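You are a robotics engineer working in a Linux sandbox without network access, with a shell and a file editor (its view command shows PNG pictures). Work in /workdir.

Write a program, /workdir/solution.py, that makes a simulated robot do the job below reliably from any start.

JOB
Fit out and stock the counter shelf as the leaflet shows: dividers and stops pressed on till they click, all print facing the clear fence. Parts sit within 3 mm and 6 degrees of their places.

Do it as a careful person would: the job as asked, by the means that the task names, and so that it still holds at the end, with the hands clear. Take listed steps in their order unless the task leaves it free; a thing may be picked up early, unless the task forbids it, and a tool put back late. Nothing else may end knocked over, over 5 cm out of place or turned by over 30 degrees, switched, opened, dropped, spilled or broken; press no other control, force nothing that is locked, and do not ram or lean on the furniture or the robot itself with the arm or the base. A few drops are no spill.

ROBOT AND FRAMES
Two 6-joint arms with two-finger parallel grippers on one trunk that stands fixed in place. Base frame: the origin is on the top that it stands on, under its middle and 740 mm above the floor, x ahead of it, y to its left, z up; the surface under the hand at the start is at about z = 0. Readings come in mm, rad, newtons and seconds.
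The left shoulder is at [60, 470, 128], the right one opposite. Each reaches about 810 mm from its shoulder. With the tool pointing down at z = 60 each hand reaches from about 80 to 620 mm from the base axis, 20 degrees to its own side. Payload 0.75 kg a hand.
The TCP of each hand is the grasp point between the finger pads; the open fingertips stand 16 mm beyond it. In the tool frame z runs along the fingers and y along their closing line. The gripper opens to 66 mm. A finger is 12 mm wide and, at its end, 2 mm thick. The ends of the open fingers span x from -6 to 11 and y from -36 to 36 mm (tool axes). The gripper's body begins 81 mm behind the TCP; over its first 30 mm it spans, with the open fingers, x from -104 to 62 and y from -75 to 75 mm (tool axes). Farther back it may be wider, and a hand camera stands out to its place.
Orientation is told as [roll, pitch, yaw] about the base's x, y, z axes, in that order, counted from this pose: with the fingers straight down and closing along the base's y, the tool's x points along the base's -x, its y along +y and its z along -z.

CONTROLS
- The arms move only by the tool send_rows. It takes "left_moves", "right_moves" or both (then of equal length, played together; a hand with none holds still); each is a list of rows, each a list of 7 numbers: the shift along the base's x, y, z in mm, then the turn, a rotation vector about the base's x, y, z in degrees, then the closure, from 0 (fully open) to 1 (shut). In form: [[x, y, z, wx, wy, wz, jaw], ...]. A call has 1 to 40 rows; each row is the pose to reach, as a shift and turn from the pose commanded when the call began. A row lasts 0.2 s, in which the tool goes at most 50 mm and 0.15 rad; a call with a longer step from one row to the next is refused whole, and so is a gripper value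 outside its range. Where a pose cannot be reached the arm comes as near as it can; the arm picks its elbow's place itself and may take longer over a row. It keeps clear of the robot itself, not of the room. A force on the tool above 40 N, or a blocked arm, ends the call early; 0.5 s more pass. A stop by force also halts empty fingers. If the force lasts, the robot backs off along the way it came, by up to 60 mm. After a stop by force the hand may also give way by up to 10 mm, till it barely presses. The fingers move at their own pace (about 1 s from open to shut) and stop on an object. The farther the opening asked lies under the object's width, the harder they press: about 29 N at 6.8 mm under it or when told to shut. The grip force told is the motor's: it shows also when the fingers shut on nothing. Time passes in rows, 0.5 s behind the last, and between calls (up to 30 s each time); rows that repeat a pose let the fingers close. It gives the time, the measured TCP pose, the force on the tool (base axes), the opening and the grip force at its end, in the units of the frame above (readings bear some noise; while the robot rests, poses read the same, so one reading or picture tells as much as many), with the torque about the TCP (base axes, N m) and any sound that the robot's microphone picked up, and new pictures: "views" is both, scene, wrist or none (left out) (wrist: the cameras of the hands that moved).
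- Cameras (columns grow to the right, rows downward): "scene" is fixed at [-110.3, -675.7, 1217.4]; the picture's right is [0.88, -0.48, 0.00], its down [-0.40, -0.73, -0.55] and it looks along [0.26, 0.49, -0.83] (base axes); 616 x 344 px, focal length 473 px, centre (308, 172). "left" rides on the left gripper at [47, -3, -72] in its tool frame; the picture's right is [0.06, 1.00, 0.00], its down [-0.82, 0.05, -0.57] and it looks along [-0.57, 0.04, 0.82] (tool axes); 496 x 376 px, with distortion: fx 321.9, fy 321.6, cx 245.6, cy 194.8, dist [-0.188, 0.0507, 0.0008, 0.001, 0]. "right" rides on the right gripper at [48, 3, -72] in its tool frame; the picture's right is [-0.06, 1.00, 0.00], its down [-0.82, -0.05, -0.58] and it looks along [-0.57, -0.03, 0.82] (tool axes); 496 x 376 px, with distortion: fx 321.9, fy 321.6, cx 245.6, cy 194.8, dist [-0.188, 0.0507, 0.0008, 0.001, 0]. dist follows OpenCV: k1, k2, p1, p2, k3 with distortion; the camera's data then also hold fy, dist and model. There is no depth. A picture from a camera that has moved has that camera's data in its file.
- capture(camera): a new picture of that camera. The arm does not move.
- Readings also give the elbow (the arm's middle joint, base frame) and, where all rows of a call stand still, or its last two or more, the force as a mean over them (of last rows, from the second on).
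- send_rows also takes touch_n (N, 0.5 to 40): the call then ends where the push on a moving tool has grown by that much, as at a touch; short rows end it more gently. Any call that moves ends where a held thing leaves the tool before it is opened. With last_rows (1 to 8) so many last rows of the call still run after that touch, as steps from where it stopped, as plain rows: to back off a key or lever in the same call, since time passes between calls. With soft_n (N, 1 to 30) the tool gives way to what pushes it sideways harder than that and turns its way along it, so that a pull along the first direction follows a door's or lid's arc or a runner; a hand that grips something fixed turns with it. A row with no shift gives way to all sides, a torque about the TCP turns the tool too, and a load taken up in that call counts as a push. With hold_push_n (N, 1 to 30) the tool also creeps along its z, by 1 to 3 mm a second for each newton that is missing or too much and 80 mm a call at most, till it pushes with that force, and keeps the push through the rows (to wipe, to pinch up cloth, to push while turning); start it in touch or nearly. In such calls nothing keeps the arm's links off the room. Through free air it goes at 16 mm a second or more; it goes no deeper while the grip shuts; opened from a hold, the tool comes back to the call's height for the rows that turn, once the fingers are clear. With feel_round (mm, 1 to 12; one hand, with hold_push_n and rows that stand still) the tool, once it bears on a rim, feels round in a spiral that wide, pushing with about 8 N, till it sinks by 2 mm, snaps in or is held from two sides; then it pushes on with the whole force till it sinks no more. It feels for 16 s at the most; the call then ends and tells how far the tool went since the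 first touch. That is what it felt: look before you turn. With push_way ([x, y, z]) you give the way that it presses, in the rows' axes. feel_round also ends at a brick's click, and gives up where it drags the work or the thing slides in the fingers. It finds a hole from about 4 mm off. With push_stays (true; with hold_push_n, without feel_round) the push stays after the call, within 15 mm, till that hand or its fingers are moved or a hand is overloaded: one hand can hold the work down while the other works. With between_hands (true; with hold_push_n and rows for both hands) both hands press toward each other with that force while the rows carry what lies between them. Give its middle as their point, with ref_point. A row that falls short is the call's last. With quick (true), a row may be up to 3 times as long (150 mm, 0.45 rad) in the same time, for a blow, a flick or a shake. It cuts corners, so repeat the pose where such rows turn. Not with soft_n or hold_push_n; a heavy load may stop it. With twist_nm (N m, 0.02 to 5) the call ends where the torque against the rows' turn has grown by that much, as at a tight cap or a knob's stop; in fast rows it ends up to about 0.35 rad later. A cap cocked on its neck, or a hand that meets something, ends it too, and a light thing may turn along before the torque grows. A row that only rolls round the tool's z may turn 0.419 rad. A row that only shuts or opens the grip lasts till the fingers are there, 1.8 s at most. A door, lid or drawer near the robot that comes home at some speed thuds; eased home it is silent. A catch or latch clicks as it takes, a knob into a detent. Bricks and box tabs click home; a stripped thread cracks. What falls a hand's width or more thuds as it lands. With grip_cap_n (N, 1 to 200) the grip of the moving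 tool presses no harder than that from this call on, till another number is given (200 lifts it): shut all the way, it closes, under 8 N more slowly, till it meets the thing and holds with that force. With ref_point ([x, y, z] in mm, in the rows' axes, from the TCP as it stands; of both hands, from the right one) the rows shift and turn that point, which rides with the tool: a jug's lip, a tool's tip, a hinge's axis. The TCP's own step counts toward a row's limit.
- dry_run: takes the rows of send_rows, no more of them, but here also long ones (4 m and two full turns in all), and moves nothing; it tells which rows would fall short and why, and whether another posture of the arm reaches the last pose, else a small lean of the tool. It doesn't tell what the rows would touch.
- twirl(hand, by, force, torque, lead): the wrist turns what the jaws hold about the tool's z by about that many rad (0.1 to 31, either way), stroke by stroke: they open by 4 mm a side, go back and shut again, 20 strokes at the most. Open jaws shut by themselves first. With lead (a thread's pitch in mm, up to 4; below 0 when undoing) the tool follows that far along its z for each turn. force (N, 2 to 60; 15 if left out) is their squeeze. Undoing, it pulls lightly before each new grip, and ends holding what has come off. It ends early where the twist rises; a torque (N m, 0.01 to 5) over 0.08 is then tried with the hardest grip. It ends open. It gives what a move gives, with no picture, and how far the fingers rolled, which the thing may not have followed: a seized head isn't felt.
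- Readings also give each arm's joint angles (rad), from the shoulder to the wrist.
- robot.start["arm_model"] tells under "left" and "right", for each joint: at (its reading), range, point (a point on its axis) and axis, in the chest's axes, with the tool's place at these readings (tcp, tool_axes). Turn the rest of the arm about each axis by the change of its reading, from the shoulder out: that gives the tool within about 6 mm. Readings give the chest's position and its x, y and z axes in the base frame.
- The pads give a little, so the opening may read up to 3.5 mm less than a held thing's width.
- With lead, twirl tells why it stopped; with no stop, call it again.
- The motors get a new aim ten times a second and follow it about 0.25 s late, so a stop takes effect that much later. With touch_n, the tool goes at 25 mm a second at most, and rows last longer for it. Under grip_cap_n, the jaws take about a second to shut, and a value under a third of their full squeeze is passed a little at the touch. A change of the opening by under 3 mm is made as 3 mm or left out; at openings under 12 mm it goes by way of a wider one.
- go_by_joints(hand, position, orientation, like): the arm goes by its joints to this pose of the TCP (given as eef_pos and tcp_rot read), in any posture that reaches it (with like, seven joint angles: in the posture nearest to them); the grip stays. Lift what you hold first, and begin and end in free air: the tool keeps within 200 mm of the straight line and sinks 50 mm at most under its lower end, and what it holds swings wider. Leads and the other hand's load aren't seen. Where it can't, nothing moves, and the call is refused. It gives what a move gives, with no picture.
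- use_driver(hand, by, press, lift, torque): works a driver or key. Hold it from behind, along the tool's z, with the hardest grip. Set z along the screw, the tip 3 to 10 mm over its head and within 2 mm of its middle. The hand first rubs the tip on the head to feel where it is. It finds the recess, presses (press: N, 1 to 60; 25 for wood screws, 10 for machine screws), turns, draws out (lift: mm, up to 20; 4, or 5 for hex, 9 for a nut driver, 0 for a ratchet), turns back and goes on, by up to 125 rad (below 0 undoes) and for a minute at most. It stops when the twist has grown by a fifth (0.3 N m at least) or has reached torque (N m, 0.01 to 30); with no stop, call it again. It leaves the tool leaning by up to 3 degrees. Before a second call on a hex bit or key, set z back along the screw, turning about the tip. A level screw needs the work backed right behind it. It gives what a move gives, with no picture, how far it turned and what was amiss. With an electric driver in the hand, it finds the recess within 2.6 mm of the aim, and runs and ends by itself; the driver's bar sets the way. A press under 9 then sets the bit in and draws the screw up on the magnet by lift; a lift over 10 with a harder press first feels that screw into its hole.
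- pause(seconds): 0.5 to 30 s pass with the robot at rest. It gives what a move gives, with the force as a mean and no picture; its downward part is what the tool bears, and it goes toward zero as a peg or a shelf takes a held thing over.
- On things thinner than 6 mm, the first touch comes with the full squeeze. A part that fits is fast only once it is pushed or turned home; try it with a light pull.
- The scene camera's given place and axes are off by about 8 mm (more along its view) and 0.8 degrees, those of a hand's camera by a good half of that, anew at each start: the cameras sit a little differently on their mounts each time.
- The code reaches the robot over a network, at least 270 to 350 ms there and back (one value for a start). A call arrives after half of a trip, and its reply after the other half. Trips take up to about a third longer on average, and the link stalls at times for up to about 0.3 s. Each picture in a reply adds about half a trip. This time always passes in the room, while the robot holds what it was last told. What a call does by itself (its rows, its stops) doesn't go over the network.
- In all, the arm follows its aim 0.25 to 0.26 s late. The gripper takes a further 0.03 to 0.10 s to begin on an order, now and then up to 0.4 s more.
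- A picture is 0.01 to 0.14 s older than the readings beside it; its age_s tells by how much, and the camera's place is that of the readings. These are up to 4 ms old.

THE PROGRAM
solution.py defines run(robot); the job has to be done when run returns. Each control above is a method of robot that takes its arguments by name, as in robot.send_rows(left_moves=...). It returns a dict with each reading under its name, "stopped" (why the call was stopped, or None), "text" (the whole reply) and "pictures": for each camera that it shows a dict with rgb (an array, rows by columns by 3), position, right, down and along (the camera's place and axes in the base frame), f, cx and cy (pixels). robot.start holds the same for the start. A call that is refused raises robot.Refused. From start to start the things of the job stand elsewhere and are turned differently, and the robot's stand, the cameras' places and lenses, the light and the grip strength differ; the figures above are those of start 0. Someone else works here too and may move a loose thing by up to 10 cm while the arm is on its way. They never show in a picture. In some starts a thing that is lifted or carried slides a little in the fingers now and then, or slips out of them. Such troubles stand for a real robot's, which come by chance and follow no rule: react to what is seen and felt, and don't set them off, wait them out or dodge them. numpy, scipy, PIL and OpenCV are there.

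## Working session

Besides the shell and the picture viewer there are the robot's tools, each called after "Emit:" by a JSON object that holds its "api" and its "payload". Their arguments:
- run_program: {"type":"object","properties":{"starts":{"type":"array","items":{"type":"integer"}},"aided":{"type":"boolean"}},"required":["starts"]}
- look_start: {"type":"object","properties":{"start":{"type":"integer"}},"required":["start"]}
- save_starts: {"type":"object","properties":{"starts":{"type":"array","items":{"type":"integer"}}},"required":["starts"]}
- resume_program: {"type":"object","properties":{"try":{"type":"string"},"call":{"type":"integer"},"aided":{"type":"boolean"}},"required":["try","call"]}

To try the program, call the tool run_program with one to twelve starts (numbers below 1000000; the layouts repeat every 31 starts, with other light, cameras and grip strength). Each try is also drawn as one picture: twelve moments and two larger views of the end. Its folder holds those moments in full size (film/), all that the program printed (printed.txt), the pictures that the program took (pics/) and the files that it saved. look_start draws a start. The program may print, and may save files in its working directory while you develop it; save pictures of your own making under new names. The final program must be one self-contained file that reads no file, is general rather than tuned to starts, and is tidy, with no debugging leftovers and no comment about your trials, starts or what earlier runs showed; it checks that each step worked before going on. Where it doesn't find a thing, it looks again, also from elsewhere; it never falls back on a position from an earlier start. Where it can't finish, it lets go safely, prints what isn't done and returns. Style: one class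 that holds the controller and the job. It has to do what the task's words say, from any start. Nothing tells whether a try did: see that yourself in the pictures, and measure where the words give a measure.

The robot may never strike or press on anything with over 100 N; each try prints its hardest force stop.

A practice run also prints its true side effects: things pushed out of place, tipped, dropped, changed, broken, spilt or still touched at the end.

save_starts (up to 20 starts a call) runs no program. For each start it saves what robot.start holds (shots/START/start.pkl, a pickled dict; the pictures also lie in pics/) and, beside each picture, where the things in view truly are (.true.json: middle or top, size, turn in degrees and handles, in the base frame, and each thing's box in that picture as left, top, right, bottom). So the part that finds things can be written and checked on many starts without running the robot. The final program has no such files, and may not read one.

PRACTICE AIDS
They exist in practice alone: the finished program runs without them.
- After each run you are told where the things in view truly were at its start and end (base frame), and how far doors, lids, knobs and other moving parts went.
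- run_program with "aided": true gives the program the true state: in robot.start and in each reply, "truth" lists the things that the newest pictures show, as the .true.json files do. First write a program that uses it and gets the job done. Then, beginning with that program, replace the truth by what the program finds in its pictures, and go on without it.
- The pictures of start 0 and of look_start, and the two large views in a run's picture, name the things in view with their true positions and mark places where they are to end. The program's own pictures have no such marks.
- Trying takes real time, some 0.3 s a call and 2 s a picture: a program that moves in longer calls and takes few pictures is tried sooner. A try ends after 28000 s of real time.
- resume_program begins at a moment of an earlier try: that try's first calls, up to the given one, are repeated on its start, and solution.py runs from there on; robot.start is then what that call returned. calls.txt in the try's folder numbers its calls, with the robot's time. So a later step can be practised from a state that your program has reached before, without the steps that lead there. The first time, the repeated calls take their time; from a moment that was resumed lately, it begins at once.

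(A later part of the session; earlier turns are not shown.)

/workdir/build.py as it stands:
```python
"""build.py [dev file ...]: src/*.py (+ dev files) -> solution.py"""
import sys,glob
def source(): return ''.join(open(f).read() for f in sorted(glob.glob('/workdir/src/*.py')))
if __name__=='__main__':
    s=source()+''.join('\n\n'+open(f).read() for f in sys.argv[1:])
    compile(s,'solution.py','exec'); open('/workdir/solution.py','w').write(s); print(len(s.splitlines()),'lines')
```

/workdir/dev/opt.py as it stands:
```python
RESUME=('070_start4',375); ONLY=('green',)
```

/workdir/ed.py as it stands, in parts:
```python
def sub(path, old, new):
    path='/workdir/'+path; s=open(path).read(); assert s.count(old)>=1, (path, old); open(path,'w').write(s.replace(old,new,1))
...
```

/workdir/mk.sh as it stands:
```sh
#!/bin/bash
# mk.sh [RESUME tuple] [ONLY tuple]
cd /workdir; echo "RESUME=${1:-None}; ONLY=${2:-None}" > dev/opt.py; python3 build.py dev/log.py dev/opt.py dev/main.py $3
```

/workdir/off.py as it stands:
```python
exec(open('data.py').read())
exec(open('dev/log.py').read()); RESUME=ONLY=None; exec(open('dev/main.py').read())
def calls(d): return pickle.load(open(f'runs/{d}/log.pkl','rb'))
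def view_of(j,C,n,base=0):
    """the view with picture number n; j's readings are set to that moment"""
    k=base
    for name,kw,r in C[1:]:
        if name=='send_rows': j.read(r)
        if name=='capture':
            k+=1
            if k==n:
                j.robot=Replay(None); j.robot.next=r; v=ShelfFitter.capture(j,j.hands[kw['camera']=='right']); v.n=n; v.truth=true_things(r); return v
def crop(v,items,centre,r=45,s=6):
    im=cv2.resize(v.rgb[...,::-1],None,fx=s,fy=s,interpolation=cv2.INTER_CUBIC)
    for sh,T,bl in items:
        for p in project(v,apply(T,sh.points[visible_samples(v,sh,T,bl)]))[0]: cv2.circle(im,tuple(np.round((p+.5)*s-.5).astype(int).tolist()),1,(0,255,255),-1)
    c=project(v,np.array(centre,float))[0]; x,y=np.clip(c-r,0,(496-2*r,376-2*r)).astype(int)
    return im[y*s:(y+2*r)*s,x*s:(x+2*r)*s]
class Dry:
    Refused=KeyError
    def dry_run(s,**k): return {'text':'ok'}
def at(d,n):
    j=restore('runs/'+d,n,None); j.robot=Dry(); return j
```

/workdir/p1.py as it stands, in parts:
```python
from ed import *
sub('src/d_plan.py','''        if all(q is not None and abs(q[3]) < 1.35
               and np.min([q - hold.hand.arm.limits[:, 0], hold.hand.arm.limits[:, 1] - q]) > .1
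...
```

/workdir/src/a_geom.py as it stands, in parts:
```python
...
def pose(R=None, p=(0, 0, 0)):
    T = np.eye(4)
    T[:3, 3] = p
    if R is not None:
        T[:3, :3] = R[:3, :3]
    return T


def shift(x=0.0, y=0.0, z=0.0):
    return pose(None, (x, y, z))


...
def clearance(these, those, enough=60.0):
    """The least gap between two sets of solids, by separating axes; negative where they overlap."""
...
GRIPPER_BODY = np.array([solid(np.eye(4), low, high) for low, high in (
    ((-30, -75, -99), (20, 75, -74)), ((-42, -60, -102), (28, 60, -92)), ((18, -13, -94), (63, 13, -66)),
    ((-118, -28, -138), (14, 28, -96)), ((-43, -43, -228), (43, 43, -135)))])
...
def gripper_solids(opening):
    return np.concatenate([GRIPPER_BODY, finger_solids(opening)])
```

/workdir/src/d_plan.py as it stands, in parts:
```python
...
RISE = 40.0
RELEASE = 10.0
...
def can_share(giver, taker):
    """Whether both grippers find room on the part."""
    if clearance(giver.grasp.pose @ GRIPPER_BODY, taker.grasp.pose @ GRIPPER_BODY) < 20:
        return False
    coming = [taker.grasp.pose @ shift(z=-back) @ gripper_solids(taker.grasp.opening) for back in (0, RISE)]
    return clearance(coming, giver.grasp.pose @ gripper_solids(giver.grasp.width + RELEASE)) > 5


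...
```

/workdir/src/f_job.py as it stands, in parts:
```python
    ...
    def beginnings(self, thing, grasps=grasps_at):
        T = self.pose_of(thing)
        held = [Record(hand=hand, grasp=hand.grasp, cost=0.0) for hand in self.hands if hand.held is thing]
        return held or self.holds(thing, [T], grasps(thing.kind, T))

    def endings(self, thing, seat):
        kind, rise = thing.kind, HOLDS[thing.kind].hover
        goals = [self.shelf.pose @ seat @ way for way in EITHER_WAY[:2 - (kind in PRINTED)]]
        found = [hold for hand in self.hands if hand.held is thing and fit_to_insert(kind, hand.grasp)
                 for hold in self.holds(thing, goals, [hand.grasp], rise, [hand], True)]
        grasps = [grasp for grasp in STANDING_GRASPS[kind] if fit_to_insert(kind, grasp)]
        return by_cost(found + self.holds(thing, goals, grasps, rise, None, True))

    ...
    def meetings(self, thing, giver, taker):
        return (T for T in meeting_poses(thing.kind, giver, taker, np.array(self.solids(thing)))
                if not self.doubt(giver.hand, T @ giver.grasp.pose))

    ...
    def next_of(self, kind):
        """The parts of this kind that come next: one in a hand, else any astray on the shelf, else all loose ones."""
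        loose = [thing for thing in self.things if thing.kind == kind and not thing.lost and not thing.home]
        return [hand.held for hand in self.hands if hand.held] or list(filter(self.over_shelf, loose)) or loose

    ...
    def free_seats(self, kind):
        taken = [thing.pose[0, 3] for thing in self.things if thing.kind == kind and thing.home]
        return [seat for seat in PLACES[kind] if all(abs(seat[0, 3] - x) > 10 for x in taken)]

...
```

```bash
cd /workdir && cat > q17.py <<'E'
from off import *
j=at('071_start4',452); kind='green'; thing=j.next_of(kind)[0]
lasts=j.endings(thing,j.free_seats(kind)[0]); firsts=j.beginnings(thing); print(len(firsts),len(lasts),{f.hand.name for f in firsts},{f.hand.name for f in lasts})
pairs=sorted([(f,l) for f in firsts for l in lasts if f.hand is not l.hand],key=lambda p:p[0].cost+p[1].cost)
print(len(pairs)); n=0; t=time.time()
for k,(f,l) in enumerate(pairs):
    if can_share(f,l):
        n+=1
        if n<32 or n%12==0:
            ok=next(j.meetings(thing,f,l),None) is not None
            print(k,n,f.hand.name,round(f.cost+l.cost,1),round(np.degrees(np.arccos(np.clip(f.grasp.pose[:3,2]@l.grasp.pose[:3,2],-1,1)))),(f.grasp.pose[:3,0]@l.grasp.pose[:3,0]).round(1),ok,round(time.time()-t))
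    if time.time()-t>100: break
E
python3 q17.py | awk '{printf "%s | ", $0} END {print ""}'; grep -E "plan|TROUBLE|hunt" runs/071_start4/say.txt | tail -8 | cut -c1-200
```

```text
145 195 {'left', 'right'} {'left', 'right'} | 13159 | 0 1 right 0.4 170 -1.0 False 0 | 1 2 right 0.4 170 1.0 False 1 | 2 3 right 0.6 165 -1.0 False 1 | 3 4 right 0.6 175 -1.0 False 1 | 4 5 right 0.6 175 1.0 False 2 | 5 6 right 0.6 165 1.0 False 2 | 6 7 left 0.9 160 -0.9 False 2 | 7 8 left 0.9 160 0.9 False 3 | 8 9 right 0.9 160 -0.9 False 3 | 9 10 right 0.9 180 -1.0 False 3 | 10 11 right 0.9 180 1.0 False 4 | 11 12 right 0.9 160 0.9 False 4 | 12 13 right 1.0 165 -1.0 False 4 | 13 14 right 1.0 165 1.0 False 5 | 14 15 right 1.1 170 -1.0 False 5 | 15 16 right 1.1 170 -1.0 False 5 | 16 17 right 1.1 170 1.0 False 6 | 17 18 right 1.1 170 1.0 False 6 | 18 19 right 1.1 160 -0.9 False 6 | 19 20 right 1.1 170 -1.0 False 6 | 20 21 right 1.1 170 1.0 False 7 | 21 22 right 1.1 160 0.9 False 7 | 22 23 left 1.2 165 -1.0 False 7 | 23 24 left 1.2 165 1.0 False 8 | 24 25 right 1.2 165 -1.0 False 8 | 25 26 right 1.2 175 -1.0 False 8 | 26 27 right 1.2 165 -1.0 False 9 | 27 28 right 1.2 175 -1.0 False 9 | 28 29 right 1.2 175 1.0 False 9 | 29 30 right 1.2 165 1.0 False 10 | 30 31 right 1.2 175 1.0 False 10 | 35 36 left 1.4 155 0.9 False 10 | 47 48 left 1.5 160 -0.9 False 11 | 59 60 right 1.6 165 -1.0 False 11 | 71 72 right 1.8 160 0.9 False 11 | 83 84 right 1.9 155 0.9 False 12 | 95 96 left 2.1 155 -0.9 False 12 | 107 108 right 2.1 155 0.9 False 12 | 119 120 right 2.1 155 0.9 False 13 | 131 132 right 2.2 150 -0.9 False 13 | 143 144 right 2.4 160 -0.9 False 13 | 155 156 left 2.5 155 0.9 False 14 | 167 168 left 2.6 150 0.9 False 14 | 179 180 right 2.6 150 0.9 False 14 | 191 192 left 2.8 145 -0.8 True 15 | 203 204 left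 2.8 145 -0.8 True 15 | 215 216 right 2.8 172 1.0 False 15 | 227 228 left 2.9 150 -0.9 False 15 | 239 240 right 2.9 170 1.0 False 16 | 251 252 right 2.9 170 -1.0 False 16 | 263 264 right 2.9 160 -0.9 False 16 | 275 276 right 3.1 171 -1.0 False 17 | 287 288 right 3.2 172 -1.0 False 17 | 299 300 right 3.2 145 0.8 True 18 | 311 312 right 3.2 170 1.0 False 18 | 323 324 right 3.3 171 1.0 False 18 | 335 336 right 3.4 175 -1.0 False 19 | 347 348 left 3.4 145 0.8 True 19 | 359 360 right 3.4 175 1.0 False 19 | 371 372 left 3.4 145 0.8 True 20 | 383 384 right 3.4 155 -0.9 False 20 | 395 396 right 3.4 167 -1.0 False 20 | 407 408 left 3.4 158 0.9 False 21 | 419 420 right 3.5 150 -0.9 False 21 | 431 432 right 3.6 180 1.0 False 21 | 443 444 left 3.6 163 -1.0 False 22 | 455 456 right 3.7 167 -1.0 False 22 | 467 468 right 3.7 167 1.0 False 22 | 479 480 right 3.7 167 1.0 False 23 | 491 492 right 3.7 180 -1.0 False 23 | 503 504 right 3.8 163 -1.0 False 23 | 515 516 right 3.8 163 1.0 False 24 | 527 528 right 3.8 163 1.0 False 24 | 539 540 right 3.8 140 -0.8 True 24 | 551 552 right 3.8 165 1.0 False 25 | 563 564 right 3.9 145 0.8 True 25 | 575 576 left 3.9 145 0.8 True 25 | 587 588 right 3.9 160 -0.9 False 25 | 599 600 left 4.0 154 0.9 False 26 | 611 612 right 4.0 154 -0.9 False 26 | 623 624 right 4.1 172 -1.0 False 27 | 635 636 right 4.1 155 -0.9 False 27 | 647 648 left 4.2 140 0.8 True 27 | 659 660 right 4.2 140 0.8 True 27 | 671 672 right 4.2 163 1.0 False 27 | 683 684 left 4.2 155 0.9 False 28 | 695 696 right 4.2 155 0.9 False 28 | 707 708 right 4.2 155 0.9 False 29 | 719 720 left 4.3 158 0.9 False 29 | 731 732 right 4.3 158 0.9 False 29 | 743 744 left 4.3 158 -0.9 False 30 | 755 756 right 4.3 159 -0.9 False 30 | 767 768 left 4.4 140 -0.8 True 30 | 779 780 right 4.4 170 1.0 False 31 | 791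 792 left 4.4 140 -0.8 True 31 | 803 804 left 4.4 140 -0.8 True 31 | 815 816 right 4.4 160 0.9 False 31 | 827 828 right 4.4 163 1.0 False 32 | 839 840 right 4.4 163 1.0 False 32 | 851 852 right 4.6 175 1.0 False 32 | 863 864 right 4.6 175 1.0 False 33 | 875 876 right 4.6 149 -0.9 False 33 | 887 888 right 4.6 150 0.9 False 33 | 899 900 left 4.7 154 -0.9 False 34 | 911 912 left 4.7 154 -0.9 False 34 | 923 924 left 4.7 154 0.9 False 34 | 935 936 right 4.7 155 0.9 False 35 | 947 948 right 4.7 165 1.0 False 35 | 959 960 left 4.8 145 -0.8 True 35 | 971 972 left 4.8 149 -0.9 False 36 | 983 984 right 4.8 149 0.9 False 36 | 995 996 left 4.8 150 -0.9 False 37 | 1007 1008 right 4.8 180 1.0 False 37 | 1019 1020 right 5.0 159 0.9 False 37 | 1031 1032 right 5.0 159 0.9 False 38 | 1043 1044 left 5.0 135 -0.7 True 38 | 1055 1056 left 5.0 150 -0.9 False 38 | 1067 1068 right 5.0 170 1.0 False 38 | 1079 1080 right 5.0 170 -1.0 False 39 | 1091 1092 right 5.1 160 -0.9 False 39 | 1103 1104 right 5.1 140 -0.8 True 39 | 1115 1116 right 5.1 140 0.8 True 39 | 1127 1128 left 5.1 154 -0.9 False 40 | 1139 1140 right 5.1 154 0.9 False 40 | 1151 1152 right 5.1 163 1.0 False 40 | 1163 1164 right 5.1 163 -1.0 False 41 | 1175 1176 left 5.2 135 0.7 True 41 | 1187 1188 right 5.2 135 0.7 True 41 | 1199 1200 left 5.2 135 -0.7 True 41 | 1211 1212 right 5.2 135 0.7 True 41 | 1223 1224 right 5.2 149 -0.9 False 42 | 1235 1236 right 5.2 172 -1.0 False 42 | 1247 1248 left 5.3 144 -0.8 True 42 | 1259 1260 left 5.3 144 -0.8 True 43 | 1271 1272 right 5.3 171 -1.0 False 43 | 1283 1284 right 5.3 154 -0.9 False 43 | 1295 1296 left 5.4 149 -0.9 False 44 | 1307 1308 right 5.4 167 1.0 False 44 | 1319 1320 right 5.4 167 1.0 False 44 | 1331 1332 right 5.4 167 -1.0 False 45 | 1343 1344 right 5.4 159 0.9 False 45 | 1355 1356 right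 5.4 159 0.9 False 45 | 1367 1368 right 5.5 171 -1.0 False 46 | 1379 1380 right 5.5 171 -1.0 False 46 | 1391 1392 right 5.6 180 -1.0 False 47 | 1403 1404 right 5.6 150 -0.9 False 47 | 1415 1416 right 5.6 145 -0.8 True 47 | 1427 1428 right 5.6 175 -1.0 False 48 | 1439 1440 right 5.6 145 -0.8 True 48 | 1451 1452 right 5.6 155 0.9 False 49 | 1463 1464 right 5.6 167 -1.0 False 49 | 1475 1476 right 5.6 135 -0.7 True 49 | 1487 1488 right 5.6 165 -1.0 False 49 | 1499 1500 right 5.6 135 -0.7 True 49 | 1511 1512 right 5.7 160 -0.9 False 50 | 1523 1524 right 5.8 130 0.6 True 50 | 1535 1536 left 5.8 130 0.6 True 50 | 1547 1548 right 5.8 144 -0.8 True 50 | 1559 1560 right 5.8 163 -1.0 False 50 | 1571 1572 right 5.8 167 -1.0 False 51 | 1583 1584 right 5.9 160 0.9 False 51 | 1595 1596 right 5.9 163 1.0 False 52 | 1607 1608 right 5.9 163 -1.0 False 52 | 1619 1620 right 5.9 163 -1.0 False 52 | 1631 1632 right 6.0 144 0.8 True 53 | 1643 1644 left 6.0 144 0.8 True 53 | 1655 1656 right 6.0 144 0.8 True 53 | 1667 1668 left 6.0 144 0.8 True 53 | 1679 1680 left 6.0 144 -0.8 True 54 | 1691 1692 right 6.0 171 1.0 False 54 | 1703 1704 right 6.0 154 0.9 False 54 | 1715 1716 right 6.0 165 1.0 False 55 | 1727 1728 left 6.0 145 -0.8 True 55 | 1739 1740 left 6.0 145 -0.8 True 55 | 1751 1752 right 6.1 170 1.0 False 56 | 1763 1764 right 6.1 149 -0.9 False 56 | 1775 1776 right 6.1 159 0.9 False 56 | 1787 1788 left 6.1 149 0.9 False 57 | 1799 1800 right 6.1 159 -0.9 False 57 | 1811 1812 right 6.1 160 -0.9 False 58 | 1823 1824 right 6.1 139 -0.8 True 58 | 1835 1836 right 6.2 175 1.0 False 58 | 1847 1848 right 6.2 130 -0.6 True 58 | 1859 1860 right 6.2 180 1.0 False 59 | 1871 1872 left 6.2 140 0.8 True 59 | 1883 1884 right 6.3 158 0.9 False 59 | 1895 1896 right 6.3 167 -1.0 False 59 | 1907 1908 right 6.3 167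 1.0 False 60 | 1919 1920 right 6.4 180 1.0 False 60 | 1931 1932 left 6.4 140 -0.8 True 60 | 1943 1944 left 6.4 163 1.0 False 61 | 1955 1956 right 6.4 163 1.0 False 61 | 1967 1968 right 6.4 130 -0.6 True 61 | 1979 1980 right 6.4 170 1.0 False 62 | 1991 1992 left 6.4 130 -0.6 True 62 | 2003 2004 left 6.4 144 0.8 True 62 | 2015 2016 right 6.4 144 0.8 True 62 | 2027 2028 right 6.4 144 0.8 True 62 | 2039 2040 right 6.4 144 -0.8 True 63 | 2051 2052 right 6.4 175 -1.0 False 63 | 2063 2064 left 6.4 130 0.6 True 63 | 2075 2076 left 6.5 158 0.9 False 63 | 2087 2088 right 6.5 167 1.0 False 64 | 2099 2100 right 6.5 158 -0.9 False 64 | 2111 2112 left 6.5 160 0.9 False 64 | 2123 2124 right 6.5 135 -0.7 True 65 | 2135 2136 left 6.5 135 -0.7 True 65 | 2147 2148 right 6.6 149 0.9 False 65 | 2159 2160 right 6.6 170 1.0 False 65 | 2171 2172 left 6.6 140 -0.8 True 66 | 2183 2184 right 6.6 170 1.0 False 66 | 2195 2196 right 6.7 154 -0.9 False 66 | 2207 2208 right 6.7 154 0.9 False 67 | 2219 2220 right 6.8 139 0.8 True 67 | 2231 2232 left 6.8 139 -0.8 True 67 | 2243 2244 left 6.8 139 0.8 True 67 | 2255 2256 right 6.8 172 1.0 False 68 | 2267 2268 right 6.8 125 0.6 True 68 | 2279 2280 right 6.8 150 0.9 False 68 | 2291 2292 right 6.8 154 0.9 False 68 | 2303 2304 right 6.8 154 -0.9 False 69 | 2315 2316 left 6.8 154 0.9 False 69 | 2327 2328 right 6.9 145 0.8 True 70 | 2339 2340 right 6.9 145 -0.8 True 70 | 2351 2352 right 7.0 167 1.0 False 70 | 2363 2364 right 7.0 139 -0.8 True 70 | 2375 2376 right 7.0 139 -0.8 True 70 | 2387 2388 right 7.0 167 1.0 False 71 | 2399 2400 left 7.0 139 0.8 True 71 | 2411 2412 right 7.0 150 -0.9 False 71 | 2423 2424 right 7.0 139 0.8 True 72 | 2435 2436 left 7.1 155 -0.9 False 72 | 2447 2448 right 7.1 155 0.9 False 72 | 2459 2460 right 7.1 130 0.6 True 72 | 2471 2472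 left 7.1 130 0.6 True 73 | 2483 2484 right 7.1 171 -1.0 False 73 | 2495 2496 right 7.1 171 -1.0 False 73 | 2507 2508 left 7.1 134 -0.7 True 73 | 2519 2520 right 7.1 159 -0.9 False 74 | 2531 2532 right 7.1 159 -0.9 False 74 | 2543 2544 right 7.2 149 0.9 False 75 | 2555 2556 right 7.2 149 0.9 False 75 | 2567 2568 right 7.2 125 0.6 True 75 | 2579 2580 right 7.2 160 -0.9 False 75 | 2591 2592 right 7.2 160 0.9 False 76 | 2603 2604 right 7.3 154 0.9 False 76 | 2615 2616 left 7.3 154 0.9 False 76 | 2627 2628 right 7.3 154 0.9 False 77 | 2639 2640 right 7.3 163 -1.0 False 77 | 2651 2652 right 7.3 163 1.0 False 78 | 2663 2664 right 7.3 144 -0.8 True 78 | 2675 2676 right 7.3 154 -0.9 False 78 | 2687 2688 left 7.3 144 -0.8 True 78 | 2699 2700 right 7.4 135 0.7 True 79 | 2711 2712 right 7.4 175 -1.0 False 79 | 2723 2724 right 7.4 175 -1.0 False 79 | 2735 2736 right 7.4 135 -0.7 True 79 | 2747 2748 right 7.4 149 0.9 False 80 | 2759 2760 left 7.4 149 0.9 False 80 | 2771 2772 right 7.4 125 0.6 True 80 | 2783 2784 right 7.4 125 0.6 True 80 | 2795 2796 left 7.4 125 -0.6 True 80 | 2807 2808 right 7.6 130 -0.6 True 80 | 2819 2820 right 7.6 134 0.7 True 80 | 2831 2832 right 7.6 134 -0.7 True 81 | 2843 2844 left 7.6 149 -0.9 False 81 | 2855 2856 right 7.6 149 0.9 True 81 | 2867 2868 left 7.6 149 0.9 False 82 | 2879 2880 left 7.6 149 0.9 False 82 | 2891 2892 right 7.6 180 1.0 False 82 | 2903 2904 right 7.7 159 -0.9 False 83 | 2915 2916 left 7.7 139 -0.8 True 83 | 2927 2928 left 7.7 139 -0.8 True 83 | 2939 2940 right 7.8 134 0.7 True 83 | 2951 2952 left 7.8 134 0.7 True 83 | 2963 2964 left 7.8 134 -0.7 True 83 | 2975 2976 right 7.8 171 1.0 False 84 | 2987 2988 left 7.8 134 0.7 True 84 | 2999 3000 left 7.8 134 -0.7 True 84 | 3011 3012 right 7.8 134 0.7 True 84 | 3023 3024 right 7.8 135 0.7 True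 84 | 3035 3036 left 7.8 135 -0.7 True 84 | 3047 3048 right 7.8 135 0.7 True 84 | 3059 3060 right 7.9 150 -0.9 False 85 | 3071 3072 right 7.9 165 1.0 False 85 | 3083 3084 left 7.9 125 -0.6 True 85 | 3095 3096 right 8.0 120 0.5 True 85 | 3107 3108 right 8.1 125 -0.6 True 85 | 3119 3120 right 8.1 171 -1.0 False 86 | 3131 3132 left 8.1 129 -0.6 True 86 | 3143 3144 right 8.1 173 1.0 False 86 | 3155 3156 right 8.1 149 0.9 False 86 | 3167 3168 left 8.1 144 0.8 True 87 | 3179 3180 left 8.1 144 0.8 True 87 | 3191 3192 right 8.1 171 1.0 False 87 | 3203 3204 left 8.1 144 0.8 True 88 | 3215 3216 right 8.1 171 -1.0 False 88 | 3227 3228 right 8.1 144 -0.8 True 88 | 3239 3240 right 8.1 154 0.9 False 89 | 3251 3252 left 8.2 130 -0.6 True 89 | 3263 3264 left 8.2 134 0.7 True 89 | 3275 3276 right 8.2 134 0.7 True 89 | 3287 3288 left 8.2 134 0.7 True 89 | 3299 3300 left 8.2 134 -0.7 True 89 | 3311 3312 right 8.2 163 1.0 False 90 | 3323 3324 right 8.2 120 0.5 True 90 | 3335 3336 right 8.2 170 -1.0 False 90 | 3347 3348 right 8.3 149 -0.9 False 90 | 3359 3360 right 8.3 159 0.9 False 91 | 3371 3372 right 8.3 149 0.9 False 91 | 3383 3384 right 8.3 149 -0.9 False 92 | 3395 3396 right 8.3 129 0.6 True 92 | 3407 3408 left 8.3 129 0.6 True 92 | 3419 3420 right 8.3 129 -0.6 True 92 | 3431 3432 right 8.4 130 -0.6 True 92 | 3443 3444 right 8.4 180 1.0 False 92 | 3455 3456 right 8.4 140 0.8 True 92 | 3467 3468 right 8.4 175 -1.0 False 93 | 3479 3480 right 8.4 158 0.9 False 93 | 3491 3492 right 8.4 154 -0.9 False 93 | 3503 3504 right 8.6 175 1.0 False 94 | 3515 3516 right 8.6 130 0.6 True 94 | 3527 3528 left 8.6 130 -0.6 True 94 | 3539 3540 left 8.6 144 0.8 True 94 | 3551 3552 right 8.6 144 0.8 True 95 | 3563 3564 left 8.6 144 0.8 True 95 | 3575 3576 left 8.6 144 0.8 True 95 | 3587 3588 right 8.6 180 1.0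 False 96 | 3599 3600 right 8.6 120 0.5 True 96 | 3611 3612 right 8.7 144 0.8 True 96 | 3623 3624 left 8.7 158 0.9 False 96 | 3635 3636 right 8.7 135 0.7 True 96 | 3647 3648 left 8.7 135 -0.7 True 96 | 3659 3660 left 8.8 125 0.6 True 96 | 3671 3672 right 8.8 171 -1.0 False 97 | 3683 3684 right 8.8 129 0.6 True 97 | 3695 3696 left 8.8 129 0.6 True 97 | 3707 3708 left 8.8 129 -0.6 True 97 | 3719 3720 right 8.8 149 0.9 False 97 | 3731 3732 right 8.8 139 -0.8 True 98 | 3743 3744 right 8.8 139 0.8 True 98 | 3755 3756 right 8.9 120 0.5 True 98 | 3767 3768 right 8.9 165 1.0 False 98 | 3779 3780 right 8.9 120 -0.5 True 98 | 3791 3792 left 8.9 120 -0.5 True 98 | 3803 3804 right 8.9 170 1.0 False 98 | 3815 3816 right 8.9 139 -0.8 True 99 | 3827 3828 right 8.9 172 1.0 False 99 | 3839 3840 left 8.9 139 -0.8 True 99 | 3851 3852 right 9.0 168 1.0 False 100 | 3863 3864 right 9.0 168 1.0 False 100 | 3875 3876 right 9.0 129 0.6 True 100 | 3887 3888 left 9.0 129 -0.6 True 100 | 3899 3900 right 9.0 129 -0.6 True 100 | 
  TROUBLE the right hand has not got through
plan(green) -> way(27.6 rightg(x0 c2.7) spot[420   0  68])
  TROUBLE the right hand has not got through
plan(green) -> way(24.0 rightg(x1 c0.0) spot[ 210 -210   68])
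plan(green) -> way(25.0 rightg(x0 c1.0) spot[420  30  68])
plan(green) -> way(24.2 leftg(x-20 c0.2) spot[420   0  68])
  TROUBLE the green is not where it was
    hunt hunt168.pkl green [420.2  29.4   0. ] 9s [([422.0, 30.0, 37.0], 0, np.float64(0.66), 602), ([422.0, 30.0, 37.0], 0, np.float64(0.66), 602), ([422.0, 30.0, 37.0], 0, np.float64(0.65), 600)] TR
```

```bash
cd /workdir && python3 - <<'E'
from ed import sub
sub('src/d_plan.py','''    """Whether both grippers find room on the part."""
    if clearance(giver.grasp.pose @ GRIPPER_BODY, taker.grasp.pose @ GRIPPER_BODY) < 20:
        return False
''','''    """Whether both grippers find room on the part, and don't point at each other more than the wrists allow."""
    one, other = giver.grasp.pose, taker.grasp.pose
    if one[:3, 2] @ other[:3, 2] < -.78 or clearance(one @ GRIPPER_BODY, other @ GRIPPER_BODY) < 20:
        return False
''')
sub('src/d_plan.py','''    coming = [taker.grasp.pose @ shift(z=-back) @ gripper_solids(taker.grasp.opening) for back in (0, RISE)]
    return clearance(coming, giver.grasp.pose @ gripper_solids(giver.grasp.width + RELEASE)) > 5
''','''    coming = [other @ shift(z=-back) @ gripper_solids(taker.grasp.opening) for back in (0, RISE)]
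    return clearance(coming, one @ gripper_solids(giver.grasp.width + RELEASE)) > 5
''')
E
./mk.sh "('071_start4',411)" "('green',)"
```

```text
2664 lines
```

Emit:
{"api": "resume_program", "payload": {"try": "071_start4", "call": 411, "aided": true}}

```text
start 4: the program ran to its end; ended at 1083 s after 85 calls; force stops 0; side effects: none; picture: runs/072_start4/film.png
truly, at the start (base frame, mm): counter shelf middle [260.0, 0.0, 19.0], turned -90.0 degrees; front fence middle [414.0, -216.0, 25.0], turned -90.0 degrees; header board middle [462.0, -216.0, 76.0], turned -90.0 degrees; dish bar pack middle [346.0, -312.0, 34.0], turned 113.0 degrees; freshener pack middle [116.0, -179.0, 45.0], turned 161.0 degrees; rose soap pack middle [304.0, -202.0, 38.0], turned -175.0 degrees; lane divider middle [161.0, 215.0, 28.0], turned -88.0 degrees; lane divider middle [244.0, 253.0, 28.0], turned -92.0 degrees; lane divider middle [242.0, 304.0, 28.0], turned -96.0 degrees; lane divider middle [247.0, 383.0, 28.0], turned -81.0 degrees; back stop middle [470.0, 159.0, 6.0], turned 87.0 degrees; back stop middle [97.0, 264.0, 6.0], turned 84.0 degrees; back stop middle [385.0, 183.0, 6.0], turned -145.0 degrees; panel holder middle [438.0, -216.0, 13.0], turned -90.0 degrees; counter shelf leaflet middle [612.0, 118.0, 133.0], turned -91.0 degrees; figure three tile middle [345.0, 493.0, 35.0], turned -90.0 degrees
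truly, at the end (base frame, mm): counter shelf middle [260.0, 0.0, 19.0], turned -90.0 degrees; front fence middle [415.0, -216.0, 25.0], turned -90.0 degrees; header board middle [463.0, -216.0, 76.0], turned -90.0 degrees; dish bar pack middle [226.0, 78.0, 52.0], turned -90.0 degrees; freshener pack middle [227.0, -10.0, 63.0], turned -90.0 degrees; rose soap pack middle [227.0, -88.0, 56.0], turned -90.0 degrees; lane divider middle [161.0, 215.0, 28.0], turned -88.0 degrees; lane divider middle [244.0, 253.0, 28.0], turned -92.0 degrees; lane divider middle [242.0, 304.0, 28.0], turned -96.0 degrees; lane divider middle [247.0, 383.0, 28.0], turned -81.0 degrees; back stop middle [470.0, 159.0, 6.0], turned 87.0 degrees; back stop middle [97.0, 264.0, 6.0], turned 84.0 degrees; back stop middle [385.0, 183.0, 6.0], turned -145.0 degrees; figure one tile middle [345.0, 541.0, 35.0], turned -90.0 degrees; figure three tile middle [345.0, 493.0, 35.0], turned -90.0 degrees; figure four tile middle [275.0, 517.0, 35.0], turned -90.0 degrees
Not done: 3 x stop, 4 x divider, 1 x fence, 1 x header.
```

```bash
cd /workdir; grep -E "plan|TROUBLE|sits_right|END" runs/072_start4/say.txt | sed -E 's/np.float64//g' | cut -c1-200 | head -30
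```

```text
plan(green) -> way(11.6 rightg(x0 c1.8) > leftg(x0 c1.8) meet)
  sits_right(green [-79 -32  18] ) -> True [ 1.  -0.8  0.7] true [-78. -34.  52.] yaw 0 tilt 0
  sits_right(green [-79 -32  18] ) -> True [ 1.2 -0.9  1.1] true [-78. -34.  52.] yaw 0 tilt 0
  sits_right(blue [ 10 -32  18] ) -> True [-0.2 -0.   1.2] true [ 10. -33.  63.] yaw 0 tilt 0
  sits_right(red [ 89 -32  18] ) -> True [-0.8 -0.5  1.4] true [ 88. -33.  56.] yaw 0 tilt 0
END {'stop': 3, 'divider': 4, 'fence': 1, 'header': 1} 86 160 1082.5 200 MB
```

```bash
cd /workdir && rm -rf src_072 && cp -r src src_072 && ./mk.sh None None && df -h /workdir | tail -1
```

```text
2664 lines
/dev/vda        252G   46G   36G  56% /
```

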